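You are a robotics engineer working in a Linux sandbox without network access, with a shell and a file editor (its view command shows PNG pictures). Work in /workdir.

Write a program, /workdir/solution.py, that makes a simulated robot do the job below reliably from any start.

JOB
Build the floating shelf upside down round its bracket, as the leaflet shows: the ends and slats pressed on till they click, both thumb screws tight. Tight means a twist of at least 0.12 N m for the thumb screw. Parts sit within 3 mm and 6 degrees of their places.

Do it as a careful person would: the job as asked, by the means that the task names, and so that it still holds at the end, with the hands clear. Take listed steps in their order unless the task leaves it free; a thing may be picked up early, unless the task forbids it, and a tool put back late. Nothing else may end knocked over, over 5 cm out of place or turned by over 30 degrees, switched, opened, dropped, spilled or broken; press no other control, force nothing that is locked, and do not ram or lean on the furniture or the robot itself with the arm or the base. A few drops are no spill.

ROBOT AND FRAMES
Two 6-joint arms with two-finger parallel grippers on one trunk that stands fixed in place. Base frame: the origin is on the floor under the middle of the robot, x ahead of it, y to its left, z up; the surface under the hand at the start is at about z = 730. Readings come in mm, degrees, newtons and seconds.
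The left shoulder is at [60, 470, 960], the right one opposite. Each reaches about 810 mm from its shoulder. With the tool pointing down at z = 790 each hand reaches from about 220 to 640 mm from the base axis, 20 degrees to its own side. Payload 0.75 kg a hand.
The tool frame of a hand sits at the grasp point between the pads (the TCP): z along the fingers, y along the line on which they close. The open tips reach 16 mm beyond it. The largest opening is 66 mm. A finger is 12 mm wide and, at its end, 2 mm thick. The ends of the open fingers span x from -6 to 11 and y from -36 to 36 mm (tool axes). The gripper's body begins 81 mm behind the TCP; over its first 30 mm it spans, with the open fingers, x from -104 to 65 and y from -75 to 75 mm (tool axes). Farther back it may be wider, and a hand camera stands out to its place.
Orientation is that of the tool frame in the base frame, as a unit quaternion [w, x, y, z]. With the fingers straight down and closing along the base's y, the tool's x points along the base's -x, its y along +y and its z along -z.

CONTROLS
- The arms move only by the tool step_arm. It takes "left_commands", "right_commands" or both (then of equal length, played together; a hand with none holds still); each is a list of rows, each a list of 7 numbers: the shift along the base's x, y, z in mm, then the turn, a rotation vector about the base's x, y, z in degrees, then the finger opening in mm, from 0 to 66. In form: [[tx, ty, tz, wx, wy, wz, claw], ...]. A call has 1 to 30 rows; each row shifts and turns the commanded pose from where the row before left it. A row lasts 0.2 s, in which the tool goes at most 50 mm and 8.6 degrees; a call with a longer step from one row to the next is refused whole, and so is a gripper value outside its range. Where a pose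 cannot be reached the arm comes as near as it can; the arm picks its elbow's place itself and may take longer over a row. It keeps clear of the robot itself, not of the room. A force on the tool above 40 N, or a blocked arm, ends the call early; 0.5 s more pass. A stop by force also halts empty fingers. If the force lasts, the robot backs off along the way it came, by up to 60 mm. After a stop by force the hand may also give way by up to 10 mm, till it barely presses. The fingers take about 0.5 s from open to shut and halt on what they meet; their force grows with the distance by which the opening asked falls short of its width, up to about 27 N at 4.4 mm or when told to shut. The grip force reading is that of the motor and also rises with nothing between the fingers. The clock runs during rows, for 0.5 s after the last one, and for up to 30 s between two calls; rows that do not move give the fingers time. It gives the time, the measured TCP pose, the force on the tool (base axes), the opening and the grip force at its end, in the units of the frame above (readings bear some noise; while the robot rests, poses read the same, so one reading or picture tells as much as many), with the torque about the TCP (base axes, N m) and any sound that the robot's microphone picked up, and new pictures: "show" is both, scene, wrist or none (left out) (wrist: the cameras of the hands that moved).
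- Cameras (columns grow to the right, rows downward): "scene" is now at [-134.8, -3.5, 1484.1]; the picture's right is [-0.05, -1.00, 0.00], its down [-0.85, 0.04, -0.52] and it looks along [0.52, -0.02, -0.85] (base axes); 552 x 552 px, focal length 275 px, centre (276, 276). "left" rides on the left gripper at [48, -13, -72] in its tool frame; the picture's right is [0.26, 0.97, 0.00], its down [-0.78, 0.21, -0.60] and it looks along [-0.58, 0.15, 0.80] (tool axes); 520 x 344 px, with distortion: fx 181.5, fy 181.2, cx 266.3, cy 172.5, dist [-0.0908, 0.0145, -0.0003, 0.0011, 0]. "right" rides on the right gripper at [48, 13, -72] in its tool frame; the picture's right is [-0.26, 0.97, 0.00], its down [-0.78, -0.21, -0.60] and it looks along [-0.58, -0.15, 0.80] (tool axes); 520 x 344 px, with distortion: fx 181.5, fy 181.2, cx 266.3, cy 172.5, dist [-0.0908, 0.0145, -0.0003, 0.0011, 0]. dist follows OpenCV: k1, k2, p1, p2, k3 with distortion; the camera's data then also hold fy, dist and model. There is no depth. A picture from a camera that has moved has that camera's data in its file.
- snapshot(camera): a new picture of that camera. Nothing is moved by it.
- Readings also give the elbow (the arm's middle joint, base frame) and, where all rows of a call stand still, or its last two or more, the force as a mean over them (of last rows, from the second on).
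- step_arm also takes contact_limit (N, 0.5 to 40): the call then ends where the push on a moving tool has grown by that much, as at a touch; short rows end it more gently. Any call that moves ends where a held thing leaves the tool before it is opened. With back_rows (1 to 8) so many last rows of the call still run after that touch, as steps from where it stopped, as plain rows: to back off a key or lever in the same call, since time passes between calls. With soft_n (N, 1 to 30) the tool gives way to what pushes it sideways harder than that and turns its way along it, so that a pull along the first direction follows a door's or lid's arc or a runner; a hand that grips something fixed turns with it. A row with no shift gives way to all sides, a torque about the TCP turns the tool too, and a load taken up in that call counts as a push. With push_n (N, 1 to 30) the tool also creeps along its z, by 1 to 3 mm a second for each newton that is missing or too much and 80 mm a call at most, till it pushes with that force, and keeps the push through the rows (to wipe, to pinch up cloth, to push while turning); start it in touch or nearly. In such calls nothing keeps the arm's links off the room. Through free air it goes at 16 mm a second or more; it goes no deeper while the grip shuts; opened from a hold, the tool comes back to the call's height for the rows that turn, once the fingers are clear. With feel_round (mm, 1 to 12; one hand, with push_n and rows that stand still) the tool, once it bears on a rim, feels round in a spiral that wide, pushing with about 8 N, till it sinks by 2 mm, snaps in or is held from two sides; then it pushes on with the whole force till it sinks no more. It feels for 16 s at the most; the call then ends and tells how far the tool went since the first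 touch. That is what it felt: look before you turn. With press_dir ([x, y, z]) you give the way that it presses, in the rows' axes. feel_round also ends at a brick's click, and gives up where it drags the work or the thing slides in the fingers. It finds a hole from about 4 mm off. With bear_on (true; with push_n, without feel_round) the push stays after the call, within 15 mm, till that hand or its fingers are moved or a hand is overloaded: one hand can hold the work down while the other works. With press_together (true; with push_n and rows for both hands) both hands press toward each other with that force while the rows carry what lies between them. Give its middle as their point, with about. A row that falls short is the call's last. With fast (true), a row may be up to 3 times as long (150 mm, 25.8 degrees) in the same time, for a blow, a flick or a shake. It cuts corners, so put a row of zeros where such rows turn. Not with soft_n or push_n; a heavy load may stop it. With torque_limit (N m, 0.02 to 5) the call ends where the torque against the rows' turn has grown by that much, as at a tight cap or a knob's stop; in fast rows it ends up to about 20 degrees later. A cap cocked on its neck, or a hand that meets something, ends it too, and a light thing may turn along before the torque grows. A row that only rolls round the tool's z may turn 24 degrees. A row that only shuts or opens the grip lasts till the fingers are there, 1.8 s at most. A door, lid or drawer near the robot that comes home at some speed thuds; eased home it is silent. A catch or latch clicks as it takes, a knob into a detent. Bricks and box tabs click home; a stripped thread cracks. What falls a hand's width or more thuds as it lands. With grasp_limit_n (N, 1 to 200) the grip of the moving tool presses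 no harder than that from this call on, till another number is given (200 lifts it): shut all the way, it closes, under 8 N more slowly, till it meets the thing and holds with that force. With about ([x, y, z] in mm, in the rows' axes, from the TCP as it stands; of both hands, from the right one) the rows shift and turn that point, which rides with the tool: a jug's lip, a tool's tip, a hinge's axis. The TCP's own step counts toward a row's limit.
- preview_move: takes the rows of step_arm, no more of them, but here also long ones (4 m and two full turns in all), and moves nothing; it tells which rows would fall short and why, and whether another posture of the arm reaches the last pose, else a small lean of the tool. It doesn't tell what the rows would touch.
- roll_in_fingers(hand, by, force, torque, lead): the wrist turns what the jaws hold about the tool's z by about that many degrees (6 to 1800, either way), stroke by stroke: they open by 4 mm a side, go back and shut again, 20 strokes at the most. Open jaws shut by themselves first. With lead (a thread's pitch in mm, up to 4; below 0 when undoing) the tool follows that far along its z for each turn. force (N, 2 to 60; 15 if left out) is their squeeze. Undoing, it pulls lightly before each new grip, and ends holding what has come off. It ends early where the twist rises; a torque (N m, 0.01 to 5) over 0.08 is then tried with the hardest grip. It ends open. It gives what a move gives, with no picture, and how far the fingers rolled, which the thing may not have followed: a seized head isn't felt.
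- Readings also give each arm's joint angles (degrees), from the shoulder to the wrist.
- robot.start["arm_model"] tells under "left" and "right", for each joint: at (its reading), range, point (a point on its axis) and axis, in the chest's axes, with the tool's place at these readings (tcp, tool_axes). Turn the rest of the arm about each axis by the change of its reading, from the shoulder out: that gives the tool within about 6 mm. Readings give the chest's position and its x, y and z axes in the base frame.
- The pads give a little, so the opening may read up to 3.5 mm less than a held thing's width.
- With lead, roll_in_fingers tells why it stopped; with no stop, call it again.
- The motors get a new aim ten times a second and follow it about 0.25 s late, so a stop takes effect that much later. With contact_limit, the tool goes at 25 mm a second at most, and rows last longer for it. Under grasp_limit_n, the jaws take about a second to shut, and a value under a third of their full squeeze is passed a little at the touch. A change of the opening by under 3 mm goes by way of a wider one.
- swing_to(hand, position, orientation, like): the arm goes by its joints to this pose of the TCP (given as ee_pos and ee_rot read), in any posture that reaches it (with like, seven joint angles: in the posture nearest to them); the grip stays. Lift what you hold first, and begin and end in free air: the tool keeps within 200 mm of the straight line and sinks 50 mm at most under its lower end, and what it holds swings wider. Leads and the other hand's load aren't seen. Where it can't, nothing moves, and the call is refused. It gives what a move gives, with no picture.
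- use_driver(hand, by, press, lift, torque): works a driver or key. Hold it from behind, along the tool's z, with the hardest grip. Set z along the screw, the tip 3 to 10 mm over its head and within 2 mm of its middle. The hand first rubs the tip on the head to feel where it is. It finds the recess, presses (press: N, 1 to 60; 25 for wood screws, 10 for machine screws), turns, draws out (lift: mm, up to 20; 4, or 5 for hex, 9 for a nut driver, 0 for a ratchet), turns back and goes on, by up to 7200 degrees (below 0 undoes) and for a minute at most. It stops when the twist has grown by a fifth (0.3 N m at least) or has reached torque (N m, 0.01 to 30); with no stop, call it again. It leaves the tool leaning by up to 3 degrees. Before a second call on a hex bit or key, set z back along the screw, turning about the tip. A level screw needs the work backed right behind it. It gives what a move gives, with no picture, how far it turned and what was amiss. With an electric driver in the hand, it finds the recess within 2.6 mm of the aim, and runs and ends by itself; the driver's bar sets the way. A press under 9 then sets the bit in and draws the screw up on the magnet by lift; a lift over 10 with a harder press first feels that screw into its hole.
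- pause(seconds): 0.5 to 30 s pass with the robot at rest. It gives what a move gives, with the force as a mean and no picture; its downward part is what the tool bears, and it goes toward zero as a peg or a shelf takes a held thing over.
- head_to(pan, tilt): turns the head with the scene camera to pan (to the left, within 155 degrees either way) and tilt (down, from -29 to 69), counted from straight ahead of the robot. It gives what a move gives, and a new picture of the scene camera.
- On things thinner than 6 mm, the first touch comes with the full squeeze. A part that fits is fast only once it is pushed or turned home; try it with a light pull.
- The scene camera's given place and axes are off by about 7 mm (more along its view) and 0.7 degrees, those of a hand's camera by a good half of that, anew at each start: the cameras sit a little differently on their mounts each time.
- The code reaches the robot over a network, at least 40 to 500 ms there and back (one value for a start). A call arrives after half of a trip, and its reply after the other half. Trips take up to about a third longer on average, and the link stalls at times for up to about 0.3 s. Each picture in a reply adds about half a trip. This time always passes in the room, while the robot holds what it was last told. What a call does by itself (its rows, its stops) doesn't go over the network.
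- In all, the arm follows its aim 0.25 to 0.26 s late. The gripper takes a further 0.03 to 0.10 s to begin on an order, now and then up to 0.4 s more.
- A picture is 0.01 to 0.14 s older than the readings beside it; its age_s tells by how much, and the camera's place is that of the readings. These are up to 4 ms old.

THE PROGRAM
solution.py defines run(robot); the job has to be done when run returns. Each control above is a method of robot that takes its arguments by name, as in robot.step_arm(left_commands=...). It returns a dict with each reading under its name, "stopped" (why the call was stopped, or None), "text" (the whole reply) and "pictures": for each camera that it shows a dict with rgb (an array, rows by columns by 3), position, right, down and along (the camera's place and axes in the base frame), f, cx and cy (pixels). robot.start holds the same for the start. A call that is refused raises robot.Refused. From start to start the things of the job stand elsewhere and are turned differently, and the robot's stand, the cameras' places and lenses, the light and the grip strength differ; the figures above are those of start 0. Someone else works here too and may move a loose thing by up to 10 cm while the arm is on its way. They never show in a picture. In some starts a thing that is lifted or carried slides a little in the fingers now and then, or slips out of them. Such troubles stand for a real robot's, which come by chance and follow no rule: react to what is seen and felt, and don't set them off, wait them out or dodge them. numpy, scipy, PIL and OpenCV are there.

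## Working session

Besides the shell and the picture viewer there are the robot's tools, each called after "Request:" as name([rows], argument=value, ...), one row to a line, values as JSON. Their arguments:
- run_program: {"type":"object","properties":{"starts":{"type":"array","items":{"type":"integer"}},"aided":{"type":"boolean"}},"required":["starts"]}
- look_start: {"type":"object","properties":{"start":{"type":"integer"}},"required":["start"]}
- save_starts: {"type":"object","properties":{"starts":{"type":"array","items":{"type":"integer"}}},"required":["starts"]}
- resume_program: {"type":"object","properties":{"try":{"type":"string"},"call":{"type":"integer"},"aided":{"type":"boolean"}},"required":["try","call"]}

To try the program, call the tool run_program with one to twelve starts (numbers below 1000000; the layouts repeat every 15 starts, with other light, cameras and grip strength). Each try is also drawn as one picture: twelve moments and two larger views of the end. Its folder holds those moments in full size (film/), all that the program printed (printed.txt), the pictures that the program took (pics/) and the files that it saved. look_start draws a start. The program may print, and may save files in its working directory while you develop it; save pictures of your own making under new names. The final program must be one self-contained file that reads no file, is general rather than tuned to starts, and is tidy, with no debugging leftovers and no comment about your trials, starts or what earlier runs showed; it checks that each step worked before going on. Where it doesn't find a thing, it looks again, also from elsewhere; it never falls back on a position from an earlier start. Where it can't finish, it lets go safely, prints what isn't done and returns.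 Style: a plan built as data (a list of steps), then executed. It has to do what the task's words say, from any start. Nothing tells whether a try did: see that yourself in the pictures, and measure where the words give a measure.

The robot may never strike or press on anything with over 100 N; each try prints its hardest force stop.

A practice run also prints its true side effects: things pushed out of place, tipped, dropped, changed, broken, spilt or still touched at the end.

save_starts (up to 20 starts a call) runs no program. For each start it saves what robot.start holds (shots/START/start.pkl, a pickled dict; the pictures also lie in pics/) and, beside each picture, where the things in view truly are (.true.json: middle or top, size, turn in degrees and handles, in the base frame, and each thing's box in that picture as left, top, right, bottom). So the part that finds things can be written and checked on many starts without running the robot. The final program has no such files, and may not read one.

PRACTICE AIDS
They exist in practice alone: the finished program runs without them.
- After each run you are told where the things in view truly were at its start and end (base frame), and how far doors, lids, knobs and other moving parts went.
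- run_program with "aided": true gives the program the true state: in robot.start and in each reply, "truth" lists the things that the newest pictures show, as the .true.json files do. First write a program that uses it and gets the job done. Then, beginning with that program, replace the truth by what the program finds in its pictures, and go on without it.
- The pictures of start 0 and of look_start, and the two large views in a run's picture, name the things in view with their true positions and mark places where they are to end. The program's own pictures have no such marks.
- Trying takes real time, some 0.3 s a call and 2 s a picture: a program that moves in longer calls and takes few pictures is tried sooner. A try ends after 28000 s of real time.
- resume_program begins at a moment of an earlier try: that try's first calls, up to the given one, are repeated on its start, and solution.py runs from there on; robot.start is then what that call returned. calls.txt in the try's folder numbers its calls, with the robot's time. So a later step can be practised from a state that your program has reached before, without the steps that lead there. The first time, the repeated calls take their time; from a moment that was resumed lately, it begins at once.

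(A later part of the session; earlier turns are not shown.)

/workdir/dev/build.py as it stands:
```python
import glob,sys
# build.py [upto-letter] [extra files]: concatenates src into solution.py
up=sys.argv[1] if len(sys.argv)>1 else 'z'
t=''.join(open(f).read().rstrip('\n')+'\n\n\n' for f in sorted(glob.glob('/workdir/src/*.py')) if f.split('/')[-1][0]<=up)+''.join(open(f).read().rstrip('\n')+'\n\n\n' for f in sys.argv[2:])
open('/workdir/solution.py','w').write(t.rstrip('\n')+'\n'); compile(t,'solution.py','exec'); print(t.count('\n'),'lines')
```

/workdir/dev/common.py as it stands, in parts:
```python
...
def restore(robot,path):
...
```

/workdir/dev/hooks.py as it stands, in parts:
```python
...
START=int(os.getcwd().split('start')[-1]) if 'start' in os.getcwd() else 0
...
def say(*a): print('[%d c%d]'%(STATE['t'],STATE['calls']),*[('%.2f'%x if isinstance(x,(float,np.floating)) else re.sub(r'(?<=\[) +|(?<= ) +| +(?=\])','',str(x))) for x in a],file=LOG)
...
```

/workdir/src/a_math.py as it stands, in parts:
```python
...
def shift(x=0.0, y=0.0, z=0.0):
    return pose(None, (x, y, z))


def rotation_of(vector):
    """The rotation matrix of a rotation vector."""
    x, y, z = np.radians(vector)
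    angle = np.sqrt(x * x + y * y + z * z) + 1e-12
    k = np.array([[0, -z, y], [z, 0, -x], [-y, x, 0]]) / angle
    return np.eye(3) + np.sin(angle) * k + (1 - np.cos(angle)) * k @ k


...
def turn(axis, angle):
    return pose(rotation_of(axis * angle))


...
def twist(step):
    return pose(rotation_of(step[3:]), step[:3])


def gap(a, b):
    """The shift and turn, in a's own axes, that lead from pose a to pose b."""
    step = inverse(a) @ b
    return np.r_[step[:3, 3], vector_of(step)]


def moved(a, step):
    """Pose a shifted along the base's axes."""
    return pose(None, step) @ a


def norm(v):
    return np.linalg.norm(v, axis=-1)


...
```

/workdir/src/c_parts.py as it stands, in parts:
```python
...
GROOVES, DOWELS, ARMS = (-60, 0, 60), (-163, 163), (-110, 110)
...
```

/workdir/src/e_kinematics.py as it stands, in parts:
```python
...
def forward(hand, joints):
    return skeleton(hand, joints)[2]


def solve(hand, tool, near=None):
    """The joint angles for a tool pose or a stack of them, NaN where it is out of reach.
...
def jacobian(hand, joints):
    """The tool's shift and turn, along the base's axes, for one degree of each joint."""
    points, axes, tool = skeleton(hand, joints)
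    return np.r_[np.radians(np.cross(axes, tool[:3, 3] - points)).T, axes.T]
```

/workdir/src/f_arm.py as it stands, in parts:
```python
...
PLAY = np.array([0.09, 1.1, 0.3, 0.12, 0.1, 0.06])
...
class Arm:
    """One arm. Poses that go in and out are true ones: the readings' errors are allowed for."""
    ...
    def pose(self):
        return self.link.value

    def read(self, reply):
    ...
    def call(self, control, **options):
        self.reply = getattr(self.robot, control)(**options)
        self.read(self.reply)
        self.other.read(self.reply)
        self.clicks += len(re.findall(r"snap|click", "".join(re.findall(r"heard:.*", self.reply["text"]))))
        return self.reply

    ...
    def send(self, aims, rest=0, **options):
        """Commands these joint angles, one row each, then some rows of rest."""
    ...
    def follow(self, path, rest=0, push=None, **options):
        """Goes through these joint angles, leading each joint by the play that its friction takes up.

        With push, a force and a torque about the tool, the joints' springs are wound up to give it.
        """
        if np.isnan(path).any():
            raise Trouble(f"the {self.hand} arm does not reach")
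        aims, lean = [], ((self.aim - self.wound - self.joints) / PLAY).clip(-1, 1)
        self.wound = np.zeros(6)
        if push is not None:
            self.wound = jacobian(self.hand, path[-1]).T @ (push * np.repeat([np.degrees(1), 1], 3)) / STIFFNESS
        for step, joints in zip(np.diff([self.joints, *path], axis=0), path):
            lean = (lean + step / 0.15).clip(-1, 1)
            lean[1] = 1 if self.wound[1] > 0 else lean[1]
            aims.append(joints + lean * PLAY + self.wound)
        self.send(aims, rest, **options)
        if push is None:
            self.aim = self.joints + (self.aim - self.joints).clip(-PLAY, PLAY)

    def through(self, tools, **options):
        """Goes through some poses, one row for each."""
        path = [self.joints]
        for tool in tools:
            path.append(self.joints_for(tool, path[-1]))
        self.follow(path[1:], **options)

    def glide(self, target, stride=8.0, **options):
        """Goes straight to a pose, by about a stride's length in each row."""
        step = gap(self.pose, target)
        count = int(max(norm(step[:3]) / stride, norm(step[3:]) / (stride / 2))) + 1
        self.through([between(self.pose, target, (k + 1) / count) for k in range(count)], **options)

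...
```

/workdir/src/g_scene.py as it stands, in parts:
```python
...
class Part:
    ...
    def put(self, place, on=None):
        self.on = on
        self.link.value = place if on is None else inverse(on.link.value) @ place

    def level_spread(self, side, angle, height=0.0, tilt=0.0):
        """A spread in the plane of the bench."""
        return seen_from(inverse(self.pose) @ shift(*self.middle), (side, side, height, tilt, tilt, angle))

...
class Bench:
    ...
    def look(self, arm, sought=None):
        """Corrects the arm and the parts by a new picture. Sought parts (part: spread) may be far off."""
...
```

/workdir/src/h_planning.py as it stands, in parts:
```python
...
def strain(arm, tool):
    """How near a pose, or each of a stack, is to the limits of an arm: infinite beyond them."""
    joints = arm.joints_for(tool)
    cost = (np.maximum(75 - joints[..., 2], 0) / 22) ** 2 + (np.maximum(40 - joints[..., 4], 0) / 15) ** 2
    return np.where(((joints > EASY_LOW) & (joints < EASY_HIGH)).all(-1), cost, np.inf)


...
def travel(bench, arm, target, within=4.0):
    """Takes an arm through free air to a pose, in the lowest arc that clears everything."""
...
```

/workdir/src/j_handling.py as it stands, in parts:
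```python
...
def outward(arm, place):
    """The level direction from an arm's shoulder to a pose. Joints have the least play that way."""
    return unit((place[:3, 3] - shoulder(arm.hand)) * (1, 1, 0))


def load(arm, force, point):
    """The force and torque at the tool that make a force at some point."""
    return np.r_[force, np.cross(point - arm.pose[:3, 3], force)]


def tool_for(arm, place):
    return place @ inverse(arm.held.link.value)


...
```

```bash
cd /workdir; grep SUM runs/019_start1/dev.txt; sed -n '1,18p;32,50p' runs/019_start1/dev.txt
```

```text
[296 c210] SUM B [-3.95 -0.82 -14.62 -3.84 -1.2 -14.47 -3.64 -1.1 -13.41] [0.77 0.53 1.04 0.67 0.54 0.72 0.91 0.39 0.76]
[333 c244] SUM C [1.34 0. 0.21 1.45 -0.04 0.74 1.14 0.24 1.09] [0.65 0.56 0.79 0.55 0.34 0.54 0.98 0.27 1.37]
[367 c276] SUM B [-2.05 0.08 -3.41 -1.7 0.25 -2.75 -1.2 0.39 -1.08] [0.84 0.6 1.18 0.83 0.4 1.21 1.2 0.47 1.17]
[402 c309] SUM C [0.69 -0.21 -1.23 1.1 -0.21 -0.28 1.07 0.02 0.58] [0.91 0.42 1.42 1.05 0.27 1.44 0.88 0.26 1.23]
[267 c181] B 0 [-3.74 -1.48 -13.87] [-0.02 1.16 0.46 -0.27 -0.55 0.52] [0.11 -1.16 -0.16 0.15 0.47 -0.46]
[268 c182] B 0 [-4.34 -1.87 -13.69] [0.07 0.85 -1.81 -0.11 2.14 0.19] [0.17 -0.85 -1.4 0.35 1.31 -0.41]
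[269 c183] B -4 [-4.56 -1.2 -13.58] [0.11 0.88 -0.99 -0.06 0.82 0.09] [0.13 -0.88 -1.26 0.29 1.03 -0.27]
[270 c184] B 0 [-4.94 -1.31 -13.62] [0.19 0.98 -2.87 -0.01 3.64 0.22] [0.12 -0.98 -1.09 0.27 0.87 -0.43]
[271 c185] B 0 [-4.3 -1.6 -14.07] [0.01 0.88 -1.67 -0.03 1.49 0.06] [0.16 -0.88 -1.37 0.27 1.24 -0.38]
[272 c186] B -4 [-4.91 -1.58 -13.88] [0.05 0.72 -0.67 -0.07 0.54 0.04] [0.16 -0.72 -1.63 0.28 1.27 -0.27]
[273 c187] B 0 [-4.61 -0.48 -13.99] [-0.01 1.02 -2.79 0. 2.47 -0.01] [-0.01 -1.02 -1.09 0.26 0.94 -0.59]
[274 c188] B 0 [-4.36 -1.25 -14.16] [0.01 0.89 -1.71 -0.15 1.54 0.24] [-0.02 -0.89 -1.37 0.36 1.18 -0.66]
[275 c189] B -4 [-4.12 -0.73 -13.61] [0.05 0.75 -0.8 0.04 0.41 0.17] [0.12 -0.75 -1.49 0.16 1.27 -0.45]
[276 c190] B 0 [-5.12 -0.17 -13.69] [0.32 0.78 -2.33 -0.04 3.11 0.46] [-0. -0.78 -1.48 0.25 1.09 -0.67]
[277 c191] B 0 [-4.51 -0.43 -13.93] [-0.04 0.62 -1.18 0.04 0.89 -0.13] [-0.08 -0.62 -1.8 0.14 1.44 -0.35]
[278 c192] B -4 [-3.25 -0.68 -14.48] [-0.04 1.18 -1.43 0.04 0.6 0.06] [-0.06 -1.18 -0.81 0.13 0.89 -0.43]
[279 c193] B 0 [-4.48 -0.07 -14.75] [0.02 0.99 -2.64 -0.13 2.48 0.04] [-0.21 -0.99 -1.28 0.31 1.1 -0.65]
[280 c194] B 0 [-4.33 -0.33 -14.95] [0.01 1.15 -2.22 -0.03 1.77 0.16] [-0.14 -1.15 -0.96 0.18 0.81 -0.66]
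[281 c195] B -4 [-4.85 -0.66 -13.44] [-0.03 0.29 -0.1 0.01 0.03 -0.02] [-0.07 -0.29 -2.33 0.13 1.61 -0.37]
[282 c196] B 0 [-4.04 -0.73 -13.7] [0.05 0.57 -1.84 -0.07 1.62 -0.03] [-0.01 -0.57 -1.86 0.23 1.5 -0.44]
[283 c197] B 0 [-3.68 -1.01 -14.19] [0. 1.43 -2.7 -0.04 1.98 0.05] [0.07 -1.43 -0.26 0.18 0.31 -0.46]
[284 c198] B -4 [-3.1 -0.61 -14.59] [0.03 0.94 -1.01 0.02 0.3 0.] [0.12 -0.94 -1.27 0.11 1.2 -0.31]
[304 c215] C 0 [0.73 -0.28 0.12] [0.13 -0.05 0.06 -0.17 -0.08 0.52] [0.07 -0.15 -0.47 0.14 0.48 -0.67]
[305 c216] C 0 [0.93 -0.2 0.42] [0.01 0.02 -0.1 0. 0.08 -0.] [0.13 -0.12 -0.21 0.11 0.21 -0.57]
[306 c217] C -4 [1.58 0.36 1.84] [0. -0.11 0.82 0.02 -1.28 0.1] [0.11 -0.02 0.41 0. 0.07 -0.5]
[307 c218] C 0 [1.29 0.76 -0.31] [0.05 0.09 -0.57 -0.08 0.72 0.01] [-0.05 0.03 -0.26 0.16 0.43 -0.77]
[308 c219] C 0 [1.64 0.56 0.6] [-0.02 0. -0.19 0.01 0.18 -0.05] [-0.12 0. -0.23 0.17 0.42 -0.84]
[309 c220] C -4 [0.77 0.08 0.84] [-0.05 -0.01 0.8 -0.05 -0.92 -0.01] [-0.09 0.01 0.45 0.14 -0.13 -0.66]
[310 c221] C 0 [0.89 0.07 0.04] [-0.04 0.07 -0.82 0.08 0.98 -0.09] [-0.07 0.05 -0.22 0.15 0.25 -0.78]
[311 c222] C 0 [0.67 0.12 0.64] [0.01 -0.09 0.06 0. 0.04 0.] [-0.04 0.15 -0.39 0.15 0.33 -0.76]
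[312 c223] C -4 [-0.64 0.37 -1.44] [-0.03 -0.01 1.27 0.04 -1.51 -0.06] [-0.08 0.18 0.01 0.02 0.15 -0.54]
[313 c224] C 0 [0.39 -1.16 -0.69] [-0.01 -0.01 -1.02 -0.03 1.49 0.03] [0.19 -0.13 -0.49 0.12 0.51 -0.54]
[314 c225] C 0 [0.64 -0.76 -0.22] [0.09 0.04 -0.14 -0.13 0.13 0.13] [0.14 -0.11 -0.32 0.24 0.3 -0.62]
[315 c226] C -4 [1.01 -0.12 0.87] [-0.03 -0.06 0.75 0.17 -1.17 -0.] [0.2 -0.04 0.34 -0.01 0.05 -0.41]
[316 c227] C 0 [1.7 0.67 1.82] [0.02 -0.09 -0.79 -0.09 0.76 -0.11] [-0.02 0.32 -0.21 0.16 0.33 -0.65]
[317 c228] C 0 [1.75 -0.04 1.82] [-0.08 -0. 0. 0.01 -0.01 -0.08] [-0.06 -0.25 0.62 0.15 0.07 -0.65]
[318 c229] C -4 [0.86 0.57 -0.06] [0.01 0.09 1.05 0.04 -1.37 0.04] [-0.03 0.26 0.46 0.01 -0.04 -0.46]
[319 c230] C 0 [1.12 -0.44 0.09] [-0.01 0.03 -0.96 -0.03 1.4 0.04] [0.05 0.09 -0.3 0.15 0.42 -0.66]
[320 c231] C 0 [1.38 -0.28 0.4] [0.02 0.04 -0.13 0. 0.1 0.] [0.15 0.11 -0.21 0.13 0.32 -0.55]
[321 c232] C -4 [0.01 -0.17 -0.22] [0.02 -0.11 1.19 -0.09 -1.3 0.19] [0.11 0.2 0.03 0.14 0.22 -0.57]
[322 c233] C 0 [0.84 0.51 -0.96] [-0.05 0.07 -0.81 0.18 0.72 -0.21] [0.06 0.31 -0.4 0.04 0.54 -0.62]
```

```bash
cd /workdir; python - <<'E'
s=open('src/f_arm.py').read()
old=s[s.index("        for step, joints in zip(np.diff([self.joints, *path]"):s.index("    def through(")]
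new='''        since = self.joints
        for last, joints in zip([self.joints, *path], path):
            since = np.where((joints - last) * lean < 0, last, since)
            lean = (lean + (joints - last) / 0.15).clip(-1, 1)
            lean[1] = 1 if self.wound[1] > 0 else lean[1]
            aims.append(joints + lean * PLAY + self.wound)
        self.send(aims, rest, **options)
        if push is None:
            slid = (abs(lean) == 1) & ((self.joints - since) * lean > 0.12)
            self.aim = self.joints + np.where(slid, lean * PLAY, (self.aim - self.joints).clip(-PLAY, PLAY))

'''
open('src/f_arm.py','w').write(s.replace(old,new))
E
cat > dev/x12.py <<'E'
EX={}
_c2=Arm.call
def _hook2(self,control,**o):
    if self.hand not in EX: EX[self.hand]=forward(self.hand,self.joints)
    T=EX[self.hand]
    for r in o.get(self.hand+'_commands',[]): T=pose(rotation_of(r[3:6])@T[:3,:3],T[:3,3]+r[:3])
    EX[self.hand]=T
    return _c2(self,control,**o)
Arm.call=_hook2
def frozen(arm,point,goal):
    J=jacobian(arm.hand,arm.joints); P=J[:3]+np.radians(np.cross(J[3:].T,point-arm.pose[:3,3]).T)
    A=np.r_[P,J[3:]*.3]; A[:,1]=0
    return arm.joints+np.linalg.lstsq(A,np.r_[goal-point,0,0,0],rcond=None)[0]
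def run(robot):
    bench=restore(robot,'/workdir/runs/017_start%d/state_sparheld.pkl'%START); panel=bench.panel
    arm=[a for a in bench.arms if a.held][0]; part=arm.held
    seat=shift(-4,0,10)@turn(Z,90); seat=min([seat,seat@turn(Z,180)],key=lambda s:float(strain(arm,tool_for(arm,panel.pose@s))))
    S=panel.pose@seat; rng=np.random.default_rng(1); out=outward(arm,S); side=np.cross(Z,out)
    for mode in 'ABDABD':
        travel(bench,arm,tool_for(arm,moved(S,Z*100-out*5)),12); arm.glide(tool_for(arm,moved(S,Z*75)),4); C=part.pose; c=C[:3,3]; E=[]; say('arrive',(c-S[:3,3]-Z*75))
        if mode=='B': arm.send([np.where(np.arange(6)==1,arm.joints,arm.aim)],1)
        for k in range(8):
            g=c+S[:3,0]*rng.uniform(-1.5,1.5)
            for z in ((8,2,-4) if mode=='D' else (0,0,-4)):
                q=arm.joints
                if mode=='B': arm.follow([frozen(arm,part.pose[:3,3],g+Z*z)],rest=1)
                else: arm.glide(tool_for(arm,moved(C,g+Z*z-c)),2,rest=1)
                e=part.pose[:3,3]-g-Z*z; E.append([e@out,e@side,e[2]])
                say(mode,z,np.array(E[-1]),arm.joints-q,solve(arm.hand,EX[arm.hand],arm.joints)-arm.joints)
        E=np.array(E).reshape(-1,3,3); say('SUM',mode,E.mean(0).ravel(),E.std(0).ravel())
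E
python dev/build.py j dev/hooks.py dev/common.py dev/x12.py
```

```text
1242 lines
```

Request:
resume_program(try="017_start1", call=176, aided=true)

```text
start 1: the program ran to its end; ended at 474 s after 160 calls; force stops 0; side effects: fs spar is still touched; picture: runs/020_start1/film.png
truly, at the start (base frame, mm): notched rib middle [415.0, 118.0, 757.0], turned 180.0 degrees; notched rib middle [324.0, 368.0, 757.0], turned -90.0 degrees; notched rib middle [305.0, 402.0, 757.0], turned -91.0 degrees; long spar middle [425.0, 265.0, 755.0], turned 0.0 degrees; wall bracket middle [323.0, 50.0, 754.0], turned -90.0 degrees; shelf end piece middle [318.0, 329.0, 758.0], turned -90.0 degrees; shelf end piece middle [465.0, 395.0, 758.0], turned -88.0 degrees; plain slat middle [425.0, -288.0, 754.0], turned 0.0 degrees; drilled slat middle [425.0, -198.0, 754.0], turned 0.0 degrees; thumb screw middle [414.0, 232.0, 754.0], turned 92.0 degrees; thumb screw middle [513.0, 439.0, 754.0], turned -55.0 degrees; floating shelf parts board middle [425.0, 50.0, 746.0], turned -90.0 degrees; shelf top panel middle [524.0, 50.0, 763.0], turned -90.0 degrees; floating shelf leaflet middle [752.0, 94.0, 863.0], turned -96.0 degrees
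truly, at the end (base frame, mm): notched rib middle [444.0, -31.0, 762.0], turned -89.0 degrees; notched rib middle [441.0, 89.0, 762.0], turned 91.0 degrees; notched rib middle [441.0, 29.0, 765.0], turned 91.0 degrees; long spar middle [444.0, 29.0, 839.0], turned 91.0 degrees; wall bracket middle [323.0, 50.0, 754.0], turned -90.0 degrees; shelf end piece middle [318.0, 329.0, 758.0], turned -90.0 degrees; shelf end piece middle [465.0, 395.0, 758.0], turned -88.0 degrees; plain slat middle [425.0, -288.0, 754.0], turned 0.0 degrees; drilled slat middle [425.0, -198.0, 754.0], turned 0.0 degrees; thumb screw middle [414.0, 232.0, 754.0], turned 92.0 degrees; thumb screw middle [513.0, 439.0, 754.0], turned -55.0 degrees; shelf top panel middle [446.0, 29.0, 763.0], turned -89.0 degrees; floating shelf parts board middle [425.0, 50.0, 746.0], turned -90.0 degrees; floating shelf leaflet middle [752.0, 94.0, 863.0], turned -96.0 degrees; finial collar middle [520.0, -525.0, 735.0], turned -90.0 degrees; round foot middle [520.0, -445.0, 739.0], turned -90.0 degrees
```

```bash
cd /workdir; grep "SUM\|arrive" runs/020_start1/dev.txt; sed -n '2,13p;28,39p;54,65p;132,143p' runs/020_start1/dev.txt
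```

```text
[265 c180] arrive [-0.94 -0.36 0.23]
[295 c204] SUM A [0.06 -0.13 -0.5 0.39 0.26 0.1 -0.49 -0.16 1.03] [0.82 1.26 1.32 1.15 0.5 1.4 0.88 0.6 1.9]
[298 c206] arrive [0.65 3.14 1.04]
[324 c231] SUM B [0.17 -0.09 -0.15 0.5 0.02 0.84 -0.21 0.05 0.15] [1.24 0.7 3.01 0.84 0.37 1.4 1.09 0.38 1.55]
[327 c233] arrive [-2.01 0.35 -0.82]
[368 c257] SUM D [1.08 -0.2 -1.23 0.02 0.18 1.68 -0.37 0.2 1.36] [1.12 0.85 1.56 1.31 0.72 2.64 1.35 0.69 3.28]
[371 c259] arrive [-0.87 0.83 3.36]
[401 c283] SUM A [0.32 -0.1 -1.28 -0.6 -0.25 -0.83 -0.16 -0.2 0.98] [1.42 1.08 2.26 0.55 0.67 1.35 1.32 0.95 1.48]
[404 c285] arrive [-0.32 0.4 2.61]
[430 c310] SUM B [0.48 -0. 0.31 0.32 -0.09 -0.01 -0.24 0.01 0.7] [1.06 0.71 2.1 0.36 0.54 1. 0.76 0.55 1.26]
[433 c312] arrive [-0.57 1.92 1.16]
[474 c336] SUM D [1.03 -0.36 -0.44 -0.45 0.65 0.23 -0.41 0.03 0.61] [1.34 0.67 2.33 0.89 0.61 1.19 1.4 0.7 2.7]
[266 c181] A 0 [0.07 -0.1 0.32] [0.05 -0.09 0.15 -0.15 -0.16 0.19] [0.83 -3.63 6.63 -3.9 -6.74 3.59]
[267 c182] A 0 [-0.12 0.05 -0.14] [-0.04 -0.03 0.12 0.13 -0.11 -0.16] [0.79 -2.89 6.12 -3.72 -6.41 3.42]
[268 c183] A -4 [0.57 0.24 3.03] [0.07 0.06 0.12 -0.17 -0.38 0.32] [0.7 -1.15 6. -3.58 -6.52 3.2]
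[269 c184] A 0 [-0.64 -0.24 -2.11] [0.06 -0.04 0.21 0.02 0.29 0.04] [0.68 -2.47 5.9 -3.41 -6.25 2.88]
[271 c185] A 0 [-1.34 0.35 -0.88] [-0.05 -0.2 0.06 0.29 0.21 -0.49] [0.69 -3.33 5.73 -3.55 -6.32 3.08]
[272 c186] A -4 [-0.05 0.01 1.19] [-0. 0.24 0. -0.15 -0.46 0.09] [0.71 -1.08 5.67 -3.77 -6.59 3.5]
[273 c187] A 0 [-1.29 1.52 -1.81] [-0.01 0.07 -0.33 0.01 0.26 -0.04] [0.51 -0.99 5.09 -3.63 -5.96 3.31]
[274 c188] A 0 [-0.1 1.32 0.46] [0.03 0.14 -0.7 -0.11 0.57 0.17] [0.32 -1.01 5.19 -3.44 -6.07 3.01]
[276 c189] A -4 [-0.11 -0.8 0.99] [-0.21 0.34 0.04 -0. -0.26 0.15] [0.33 -0.98 5.95 -3.33 -6.61 2.74]
[277 c190] A 0 [0.4 -2.25 -2.21] [-0.05 -0.51 0.8 0.12 -0.43 -0.38] [0.7 -3.43 5.94 -3.36 -6.34 2.98]
[279 c191] A 0 [-0.23 0.29 -0.88] [0.18 -0.11 -0.11 0.25 0.34 0.06] [0.77 -3.53 5.85 -3.64 -6.16 3.22]
[280 c192] A -4 [0.37 0.52 3.7] [0.07 -0.08 0.1 -0.15 -0.23 0.13] [0.77 -1.77 6.07 -3.83 -6.63 3.4]
[300 c208] B 0 [2.31 -0.28 3.79] [0.02 -0.05 -0.58 -0.1 0.53 -0.01] [0.65 -2.04 5.96 -3.58 -6.62 3.31]
[301 c209] B 0 [1.52 0.01 0.78] [0.03 0.01 0.58 -0.03 -0.59 0.03] [0.69 -2.02 6.02 -3.67 -6.38 3.51]
[303 c210] B -4 [0.02 -0.23 0.16] [-0.01 -0.01 0.94 -0.05 -0.92 0.19] [0.71 -1.93 5.93 -3.74 -6.37 3.53]
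[304 c211] B 0 [0.95 0.72 2.31] [0.04 -0.02 -1.15 -0.09 1.06 0.03] [0.52 -2.02 5.88 -3.52 -6.51 3.16]
[305 c212] B 0 [-1.05 0.53 -1.59] [-0.06 -0.02 0.75 0.12 -0.51 -0.12] [0.52 -1.93 6.05 -3.7 -6.51 3.31]
[306 c213] B -4 [1.15 0.07 2.51] [-0.07 -0.01 0.1 -0.05 -0.68 -0.09] [0.49 -1.87 6.44 -3.68 -6.85 3.35]
[307 c214] B 0 [-0.47 -1.29 -2.41] [0.03 -0.02 0.06 0.07 0.75 -0.04] [0.8 -1.95 5.48 -3.79 -6.13 3.61]
[308 c215] B 0 [0.15 0.39 -1.] [0.17 0.08 -0.42 -0. 0.36 0.13] [0.77 -2.06 5.47 -3.75 -5.96 3.52]
[309 c216] B -4 [-1.7 0.7 -0.98] [0.05 -0.04 0.84 -0.04 -0.68 0.14] [0.64 -1.94 5.72 -3.79 -6.25 3.45]
[310 c217] B 0 [1.75 0.92 3.99] [-0.09 -0. -1.74 0.18 1.38 -0.16] [0.52 -2.05 6.06 -3.77 -6.68 3.1]
[311 c218] B 0 [1.66 0.45 2.84] [-0. 0.06 0.14 -0.13 -0.19 0.06] [0.45 -1.99 7.11 -3.7 -7.23 3.14]
[312 c219] B -4 [-1.63 -0.43 -2.53] [-0.13 -0.03 1.89 0.06 -1.76 -0.03] [0.54 -1.83 6.38 -3.89 -6.86 3.46]
[329 c234] D 8 [1.32 -0.42 -0.16] [-0.08 0.07 -1.68 -0.03 1.72 -0.26] [0.64 -3.86 6.66 -3.49 -7.02 3.11]
[331 c235] D 2 [-1.45 0.75 -0.99] [0.05 -0.37 2.05 0.13 -1.91 0.29] [0.59 -3.37 6.18 -3.56 -6.51 3.05]
[332 c236] D -4 [-0.67 0.66 -0.48] [-0. 0.71 -0.25 -0.1 -0.23 -0.34] [0.53 -1.08 5.41 -3.67 -6.53 3.36]
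[334 c237] D 8 [1.04 -0.78 -1.37] [-0.08 -0.58 -1.11 0.07 1.57 0.05] [0.64 -3.72 5.88 -3.57 -6.34 3.35]
[336 c238] D 2 [0.64 -0.45 2.44] [0.03 -0.15 0.75 -0.05 -0.83 0.05] [0.75 -2.79 6.34 -3.65 -6.47 3.59]
[337 c239] D -4 [0.33 0.68 3.5] [0.07 0.37 0.25 0.1 -0.51 0.1] [0.72 -1.06 6.42 -3.86 -6.76 3.81]
[339 c240] D 8 [0.68 0.69 -2.65] [0.03 -0.26 -0.64 -0.11 0.81 0.3] [0.59 -3.65 5.9 -3.73 -6.06 3.2]
[340 c241] D 2 [-0.01 -0.23 3.59] [-0.05 -0.01 -0.05 -0.09 0.28 -0.21] [0.51 -1.76 6.49 -3.55 -6.71 3.08]
[342 c242] D -4 [-0.39 -0.38 1.65] [-0.07 0.34 0.95 0.07 -1.41 -0.03] [0.55 -0.97 6.11 -3.59 -6.62 3.22]
[344 c243] D 8 [-1.26 -1. -3.24] [-0.02 -0.31 -0.92 0.09 1.68 0.04] [0.65 -3.62 5.69 -3.52 -6.51 2.82]
[346 c244] D 2 [0.63 0.53 3.16] [0.01 -0.05 0.05 0.24 -0.5 -0.61] [0.74 -2.11 6.42 -3.84 -6.99 3.38]
[347 c245] D -4 [0.34 -0.37 0.97] [0.08 0.49 0.8 -0.49 -1.33 0.97] [0.74 -1.08 6.1 -3.78 -6.68 3.31]
[435 c313] D 8 [1.99 -0.44 0.91] [0.17 -0.55 -0.58 -0.5 0.72 0.23] [0.67 -3.76 6.23 -3.52 -6.55 3.07]
[436 c314] D 2 [-0.23 1.61 1.26] [-0.01 0.22 0.53 0.62 -0.35 -0.24] [0.54 -1.29 6.62 -3.58 -6.83 3.04]
[438 c315] D -4 [-0.63 -0.98 -0.74] [-0.28 0.49 0.65 -0.01 -1.05 -0.25] [0.69 -1.18 6.35 -3.94 -6.74 3.57]
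[440 c316] D 8 [0. -0.99 -2.35] [0.25 -0.61 -0.84 -0.46 1.51 0.33] [0.79 -3.82 5.97 -3.53 -6.46 3.35]
[441 c317] D 2 [0.61 1.41 2.22] [0.02 -0.03 0.3 0.56 -0.64 0.12] [0.71 -2.51 6.57 -3.52 -6.68 3.22]
[443 c318] D -4 [-1.97 -0.45 0.08] [-0.05 0.22 1.22 -0.4 -1.08 -0.02] [0.69 -1.09 5.81 -3.65 -6.47 3.33]
[445 c319] D 8 [1.32 0.75 0.88] [0.01 0.06 -2.68 0.25 2.6 -0.28] [0.63 -3.87 6.39 -3.49 -7.04 3.13]
[447 c320] D 2 [0.17 0.9 -0.48] [-0.04 -0.21 1.91 0.02 -2.17 -0.] [0.59 -3.31 6.16 -3.69 -6.43 3.37]
[448 c321] D -4 [0.81 0.3 4.94] [-0.05 0.01 0.14 -0.04 -0.37 0.24] [0.6 -0.86 5.6 -3.89 -6.22 3.38]
[450 c322] D 8 [-1.92 -0.06 -4.45] [0.04 0.33 -1.28 -0.21 2.1 -0.3] [0.48 -1.4 5.61 -3.5 -6.18 3.]
[451 c323] D 2 [-0.28 -0.4 -1.25] [-0.1 0.25 0.13 0.09 -0.74 -0.07] [0.48 -1.14 6.14 -3.44 -6.5 3.21]
[453 c324] D -4 [-1.26 -0.56 -2.62] [-0. 0.7 0.07 -0. -0.3 0.3] [0.49 -1.34 6.53 -3.43 -7.16 3.24]
```

```bash
cd /workdir
cat > dev/x11.py <<'E'
def tru(arm,keys=('rib','spar')):
    return ' '.join('%s(%d,%d,%d)t%d'%(k[0],*x['centre'],x['tilt']) for k in keys for x in arm.reply.get('truth',[]) if k in x['name'])
def run(robot):
    bench=restore(robot,'/workdir/runs/017_start%d/state_sparheld.pkl'%START); panel=bench.panel
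    arm=[a for a in bench.arms if a.held][0]; part=arm.held
    for p,y in zip(sorted([p for p in bench.parts if p.name=='rib'],key=lambda p:p.pose[1,3]),GROOVES): p.put(panel.pose@shift(-4,y,5),panel)
    seat=shift(-4,0,10)@turn(Z,90); seat=min([seat,seat@turn(Z,180)],key=lambda s:float(strain(arm,tool_for(arm,panel.pose@s))))
    S=lambda: panel.pose@seat
    out=outward(arm,S()); sg=np.sign(out@S()[:3,:3]); rng=np.random.default_rng(0)
    def at(a,b,z,k=0): return tool_for(arm,S()@shift(a*sg[0],b*sg[1],z)@twist(np.r_[0,0,0,-sg[1]*k,0,0]))
    def now(): return gap(S(),part.pose)*(sg[0],sg[1],1,-sg[1],sg[0],1)
    B=-5
    travel(bench,arm,at(-5,B-5,70),12); bench.look(arm,{panel:panel.level_spread(1.5,1)})
    for h in (18,9):
        arm.glide(at(-h*.15,B-h*.15,32+h),4); bench.look(arm)
    for n in range(24):
        a=rng.uniform(-1.5,1.5)
        arm.glide(at(a,B,32+9),4); 
        if n%6==5: bench.look(arm)
        arm.glide(at(a,B,32+2.5),3); h=now(); R=[]
        for k in range(3):
            z=now()[2]; arm.through([at(a,B,z)]*2,push=load(arm,-Z*2.5,part.pose[:3,3])); R.append(now()[:3])
            if now()[2]>z-.8 or now()[2]<26: break
        say('IN ' if now()[2]<28 else 'out',a,h,*[r.round(1) for r in R],tru(arm,('rib',)))
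    arm.glide(at(0,B,32+9),4)
E
python dev/build.py j dev/hooks.py dev/common.py dev/x11.py
```

```text
1237 lines
```

Request:
resume_program(try="017_start1", call=176, aided=true)

```text
start 1: the program ran to its end; ended at 386 s after 117 calls; force stops 0; side effects: fs spar is still touched; picture: runs/021_start1/film.png
truly, at the start (base frame, mm): notched rib middle [415.0, 118.0, 757.0], turned 180.0 degrees; notched rib middle [324.0, 368.0, 757.0], turned -90.0 degrees; notched rib middle [305.0, 402.0, 757.0], turned -91.0 degrees; long spar middle [425.0, 265.0, 755.0], turned 0.0 degrees; wall bracket middle [323.0, 50.0, 754.0], turned -90.0 degrees; shelf end piece middle [318.0, 329.0, 758.0], turned -90.0 degrees; shelf end piece middle [465.0, 395.0, 758.0], turned -88.0 degrees; plain slat middle [425.0, -288.0, 754.0], turned 0.0 degrees; drilled slat middle [425.0, -198.0, 754.0], turned 0.0 degrees; thumb screw middle [414.0, 232.0, 754.0], turned 92.0 degrees; thumb screw middle [513.0, 439.0, 754.0], turned -55.0 degrees; floating shelf parts board middle [425.0, 50.0, 746.0], turned -90.0 degrees; shelf top panel middle [524.0, 50.0, 763.0], turned -90.0 degrees; floating shelf leaflet middle [752.0, 94.0, 863.0], turned -96.0 degrees
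truly, at the end (base frame, mm): notched rib middle [444.0, -31.0, 762.0], turned -89.0 degrees; notched rib middle [441.0, 89.0, 762.0], turned 91.0 degrees; notched rib middle [440.0, 29.0, 765.0], turned 91.0 degrees; long spar middle [440.0, 28.0, 803.0], turned 91.0 degrees; wall bracket middle [323.0, 50.0, 754.0], turned -90.0 degrees; shelf end piece middle [318.0, 329.0, 758.0], turned -90.0 degrees; shelf end piece middle [465.0, 395.0, 758.0], turned -88.0 degrees; plain slat middle [425.0, -288.0, 754.0], turned 0.0 degrees; drilled slat middle [425.0, -198.0, 754.0], turned 0.0 degrees; thumb screw middle [414.0, 232.0, 754.0], turned 92.0 degrees; shelf top panel middle [446.0, 29.0, 763.0], turned -89.0 degrees; floating shelf parts board middle [425.0, 50.0, 746.0], turned -90.0 degrees; floating shelf leaflet middle [752.0, 94.0, 863.0], turned -96.0 degrees; finial collar middle [520.0, -525.0, 735.0], turned -90.0 degrees; round foot middle [520.0, -445.0, 739.0], turned -90.0 degrees; ball bead middle [520.0, -615.0, 744.0], turned -90.0 degrees
```

```bash
cd /workdir; cut -c1-210 runs/021_start1/dev.txt
```

```text
[264 c180]  look 44 l 0.4s [-0.2 0. -0.5 0.2 -0. 0.1] panel:0.67/170[0.1 2.2 0. 0. 0. 0.2] E[-1.3 -0.9 0.2] t0.0/0 spar:0.67/216[0.2 0.1 -0. 0. -0.5 0.3] E[-2.1 -1. -0.5] t3.6/3
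[266 c182]  look 45 l 0.2s [0.1 -0.1 -0.2 0. 0. 0.1] spar:0.57/220[0.2 0. 0.1 -0. -0.1 0.1] E[-2.3 -0.6 -0.7] t0.6/0
[268 c184]  look 46 l 0.3s [-0.1 0.2 -0.1 0. -0. 0.1] spar:0.59/218[0.1 -0. 0.1 -0. 0.1 -0.1] E[-1.9 -0.9 -0.6] t0.2/1
[272 c188] out 0.41 [-1.67 -5.04 33.66 0.21 0.25 -0.22] [0.8 -4.7 31.6] [1.5 -4.1 31.2] r(444,-31,762)t0 r(441,89,762)t0 r(441,28,765)t4
[278 c193] IN  -0.69 [-0.8 -4.78 36.45 0.12 -0.08 0.13] [-2.5 -4.7 30.8] [-1.7 -5.1 29.1] [-1.7 -5.1 27.2] r(444,-32,763)t2 r(441,89,762)t1 r(441,29,765)t3
[282 c197] IN  -1.38 [-0.53 -5.12 35.57 -0.07 0.23 -0.17] [-5. -7.8 26.9] [-4.4 -7.7 26.7] r(444,-31,762)t1 r(441,91,763)t7 r(441,31,765)t8
[288 c202] IN  -1.45 [-2.37 -6.11 37.16 -0.09 0.15 0.19] [-2. -6.4 31.7] [-1.8 -6. 27.4] [-2.2 -6. 21.7] r(444,-30,763)t2 r(441,90,763)t3 r(441,30,765)t4
[291 c205] out 0.94 [-0.07 -5.15 35.31 0.13 -0.01 0.34] [0.2 -5.2 35.4] r(444,-31,762)t0 r(441,89,762)t0 r(441,29,765)t3
[292 c207]  look 47 l 0.3s [0.1 0.1 -0.4 0.1 -0. 0.] spar:0.51/213[0. 0.2 0.2 0. 0.2 -0.4] E[-2.6 -0.4 -2.4] t0.1/3
[297 c211] IN  1.24 [1.43 -5.09 38.2 -0.58 -0.35 0.] [-1.7 -9.5 31.3] [-0.9 -7.3 27.1] [-1.1 -7.1 23.6] r(444,-31,762)t0 r(441,89,762)t0 r(441,29,765)t3
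[303 c216] IN  0.32 [0.52 -4.91 36.69 0.06 -0.01 -0.22] [-1.8 -6.1 31.7] [-2.5 -6.8 27.8] [-1.6 -6.1 25.7] r(444,-31,762)t0 r(441,89,762)t1 r(441,29,765)t3
[308 c221] out 0.69 [0.44 -4.35 37.53 -0.21 -0.02 0.14] [0.1 -5.8 34.3] [-0.4 -6.2 32.7] [-1.4 -7. 28.5] r(444,-31,762)t0 r(441,89,762)t1 r(441,29,765)t3
[314 c226] IN  0.13 [-1.48 -7.56 34.29 0.36 0.24 0.1] [-0.9 -6. 29.6] [-1. -6.2 26.5] [0.1 -4.8 25.6] r(444,-31,762)t1 r(441,89,762)t1 r(441,29,765)t3
[318 c230] out 1.31 [0.82 -4.1 36.68 -0.12 0.06 -0.02] [0.3 -5.8 34.8] [1.1 -5.2 34.3] r(444,-31,762)t0 r(441,89,762)t0 r(441,29,765)t3
[322 c234] IN  0.95 [-0.3 -7.1 33.71 0.09 0.07 0.31] [-0.9 -7.8 28.3] [-0.6 -7.5 23.5] r(444,-31,762)t0 r(441,89,762)t0 r(441,29,765)t3
[324 c236]  look 48 l 0.4s [0.1 0. -0.3 0.1 0. 0.1] spar:0.63/205[0.3 -0.1 1.8 0.1 2.5 0.2] E[-1.8 0.5 0.5] t2.1/2
[329 c240] IN  -1.49 [0.57 -3.39 39.65 -0.67 -0.9 -0.23] [-1.8 -5. 35.3] [-2.3 -6.6 30.5] [-2.2 -6. 25.8] r(444,-30,762)t2 r(441,90,762)t2 r(441,30,765)t4
[334 c245] IN  1.07 [0.81 -4.35 36.8 0.04 -0.07 0.35] [0.6 -8.1 30.7] [2.1 -6.7 27.2] [2.6 -6.5 26.9] r(444,-33,763)t6 r(441,87,763)t6 r(441,27,765)t7
[340 c250] out -1.40 [-1.8 -6.11 36.43 -0.15 -0.08 -0.09] [-2.9 -6. 33.6] [-3.4 -6.2 31.8] [-2.9 -5.7 30.9] r(444,-30,762)t2 r(441,89,762)t0 r(441,30,765)t5
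[343 c253] out 0.69 [0.39 -4.81 34.48 -0.28 -0.08 0.09] [0.2 -5.3 34.1] r(444,-31,762)t0 r(441,89,762)t0 r(441,29,765)t3
[348 c258] IN  -0.97 [-0.52 -4.09 39.8 -0.11 -0.24 0.06] [-2.3 -5.9 34.6] [-3.7 -7.2 27.7] [-1.9 -4.8 23.9] r(444,-31,762)t2 r(441,89,762)t2 r(441,29,765)t4
[352 c261] out 1.09 [0.77 -5.98 34.75 -0.2 0.16 -0.07] [2.1 -6.5 34.7] r(444,-31,762)t0 r(441,89,762)t0 r(441,29,765)t3
[353 c263]  look 49 l 0.5s [-0.2 -0.1 -0.3 0.1 -0.1 0.1] spar:0.61/203[0.1 -0. 0. 0. -0. -0.1] E[-1.8 0.4 0.5] t0.4/0
[357 c266] IN  0.12 [-0.33 -4.02 37.18 -0.33 -0.32 0.26] [-2.4 -6.4 30.1] [-2.6 -6.7 25.1] r(444,-30,763)t2 r(441,90,763)t2 r(441,30,765)t4
[363 c271] out -0.60 [0.83 -3.97 37.22 -0.18 -0.16 -0.08] [-1.3 -5.3 34.3] [-1. -5.7 32.5] [-1.7 -5.8 29.7] r(444,-31,762)t0 r(441,89,762)t0 r(440,29,765)t3
[368 c276] IN  -0.23 [-0.5 -4.89 39.04 -0.09 -0.08 -0.09] [-2.8 -5.4 32.7] [-2.2 -6.4 26.6] [-2.5 -7.4 20.5] r(444,-30,763)t2 r(441,90,763)t2 r(440,30,765)t4
[372 c280] out -1.42 [1.45 -2.22 39.32 -0.73 -0.6 -0.43] [-3. -5.2 36.1] [-2.6 -5.1 35.5] r(444,-31,762)t0 r(441,89,762)t0 r(440,29,765)t3
[376 c283] out -1.13 [-3.44 -6.49 32.08 0.12 0.09 0.19] [-1. -4.4 35.9] r(444,-31,762)t0 r(441,89,762)t0 r(440,29,765)t3
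[379 c286] out 0.51 [1.45 -5.13 39.38 -0.09 -0.34 0.1] [1.3 -5.1 39.1] r(444,-31,762)t0 r(441,89,762)t0 r(440,29,765)t3
[380 c288]  look 50 l 0.3s [0.1 0.5 -0.5 0.1 -0. 0.1] spar:0.63/201[0.1 -0. 0. -0. -0. 0.] E[-2.1 0.3 0.1] t0.3/0
[384 c292] IN  0.44 [0.7 -6.5 37.1 0.14 -0.05 0.13] [-0.7 -5.4 32.] [-1.1 -6. 27.7] [-1. -4.7 23.2] r(444,-31,762)t0 r(441,89,762)t0 r(440,29,765)t3
```

```bash
cd /workdir; python - <<'E'
import pickle
for r in ('018','021'):
    d=pickle.load(open('/workdir/runs/%s_start1/v044.pkl'%r,'rb')); print([(x['centre'],x['tilt']) for x in d['truth'] if 'rib' in x['name']])
E
cat > dev/x12.py <<'E'
RNG=np.random.default_rng(0).normal(size=(600,3))
def nudge(arm,point,goals,rest=1,gain=.7):
    J=jacobian(arm.hand,arm.joints); P=J[:3]+np.radians(np.cross(J[3:].T,point-arm.pose[:3,3]).T); R=np.linalg.inv(J)[:,:3]
    q,aim,rows=arm.joints,arm.aim,[]; since=q; lean=np.zeros(6)
    for g in goals:
        d=np.zeros(3)
        for size in (6,3,1.5,.7,.3):
            D=(d+RNG*size*(np.arange(600)>0)[:,None]).round(1); A=aim+D@R.T; Q=np.clip(q,A-PLAY,A+PLAY)
            k=(norm(point+(Q-arm.joints)@P.T-g)**2+.01*norm(D)**2).argmin(); d=D[k]
        step=Q[k]-q; since=np.where(step*lean<0,q,since); lean=np.where(abs(step)>1e-6,np.sign(step),lean)
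        q,aim=Q[k],A[k]; rows.append([*map(float,d),0,0,0,arm.opening])
    arm.call('step_arm',**{arm.hand+'_commands':rows+[[0,0,0,0,0,0,arm.opening]]*rest})
    slid=(abs(aim-q)>PLAY-1e-6)&((arm.joints-since)*lean>.1); raw=aim-arm.joints
    arm.aim=arm.joints+np.where(slid,raw+gain*(lean*PLAY-raw),raw.clip(-PLAY,PLAY)); return arm.joints-q,lean*slid
def run(robot):
    bench=restore(robot,'/workdir/runs/017_start%d/state_sparheld.pkl'%START); panel=bench.panel
    arm=[a for a in bench.arms if a.held][0]; part=arm.held
    seat=shift(-4,0,10)@turn(Z,90); seat=min([seat,seat@turn(Z,180)],key=lambda s:float(strain(arm,tool_for(arm,panel.pose@s))))
    S=panel.pose@seat; rng=np.random.default_rng(1); out=outward(arm,S); side=np.cross(Z,out)
    for mode in 'EFEF':
        travel(bench,arm,tool_for(arm,moved(S,Z*100-out*5)),12); arm.glide(tool_for(arm,moved(S,Z*75)),4); C=part.pose; c=C[:3,3]; E=[]; say('arrive',(c-S[:3,3]-Z*75))
        for k in range(10):
            g=c+S[:3,0]*rng.uniform(-1.5,1.5)
            for z in (4,3,-2):
                q=arm.joints; p=part.pose[:3,3]; n=1 if mode=='E' else 5
                r=nudge(arm,p,[p+(g+Z*z-p)*(i+1)/n for i in range(n)])
                e=part.pose[:3,3]-g-Z*z; E.append([e@out,e@side,e[2]])
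                say(mode,z,np.array(E[-1]),arm.joints-q,*r,gap(C,part.pose)[3:])
        E=np.array(E).reshape(-1,3,3); say('SUM',mode,E.mean(0).ravel(),E.std(0).ravel())
E
python dev/build.py j dev/hooks.py dev/common.py dev/x12.py
```

```text
[([444.0, -31.0, 762.0], 0), ([441.0, 89.0, 762.0], 0), ([441.0, 29.0, 765.0], 3)]
[([444.0, -31.0, 762.0], 0), ([441.0, 89.0, 762.0], 0), ([441.0, 29.0, 765.0], 3)]
1241 lines
```

Request:
resume_program(try="017_start1", call=176, aided=true)

```text
start 1: the program ran to its end; ended at 445 s after 130 calls; force stops 0; side effects: fs spar is still touched; fs spar does not stay where it was left; picture: runs/022_start1/film.png
truly, at the start (base frame, mm): notched rib middle [415.0, 118.0, 757.0], turned 180.0 degrees; notched rib middle [324.0, 368.0, 757.0], turned -90.0 degrees; notched rib middle [305.0, 402.0, 757.0], turned -91.0 degrees; long spar middle [425.0, 265.0, 755.0], turned 0.0 degrees; wall bracket middle [323.0, 50.0, 754.0], turned -90.0 degrees; shelf end piece middle [318.0, 329.0, 758.0], turned -90.0 degrees; shelf end piece middle [465.0, 395.0, 758.0], turned -88.0 degrees; plain slat middle [425.0, -288.0, 754.0], turned 0.0 degrees; drilled slat middle [425.0, -198.0, 754.0], turned 0.0 degrees; thumb screw middle [414.0, 232.0, 754.0], turned 92.0 degrees; thumb screw middle [513.0, 439.0, 754.0], turned -55.0 degrees; floating shelf parts board middle [425.0, 50.0, 746.0], turned -90.0 degrees; shelf top panel middle [524.0, 50.0, 763.0], turned -90.0 degrees; floating shelf leaflet middle [752.0, 94.0, 863.0], turned -96.0 degrees
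truly, at the end (base frame, mm): notched rib middle [444.0, -31.0, 762.0], turned -89.0 degrees; notched rib middle [441.0, 89.0, 762.0], turned 91.0 degrees; notched rib middle [441.0, 29.0, 765.0], turned 91.0 degrees; long spar middle [442.0, 27.0, 841.0], turned 91.0 degrees; wall bracket middle [323.0, 50.0, 754.0], turned -90.0 degrees; shelf end piece middle [318.0, 329.0, 758.0], turned -90.0 degrees; shelf end piece middle [465.0, 395.0, 758.0], turned -88.0 degrees; plain slat middle [425.0, -288.0, 754.0], turned 0.0 degrees; drilled slat middle [425.0, -198.0, 754.0], turned 0.0 degrees; thumb screw middle [414.0, 232.0, 754.0], turned 92.0 degrees; thumb screw middle [513.0, 439.0, 754.0], turned -55.0 degrees; shelf top panel middle [446.0, 29.0, 763.0], turned -89.0 degrees; floating shelf parts board middle [425.0, 50.0, 746.0], turned -90.0 degrees; floating shelf leaflet middle [752.0, 94.0, 863.0], turned -96.0 degrees; finial collar middle [520.0, -525.0, 735.0], turned -90.0 degrees; round foot middle [520.0, -445.0, 739.0], turned -90.0 degrees
```

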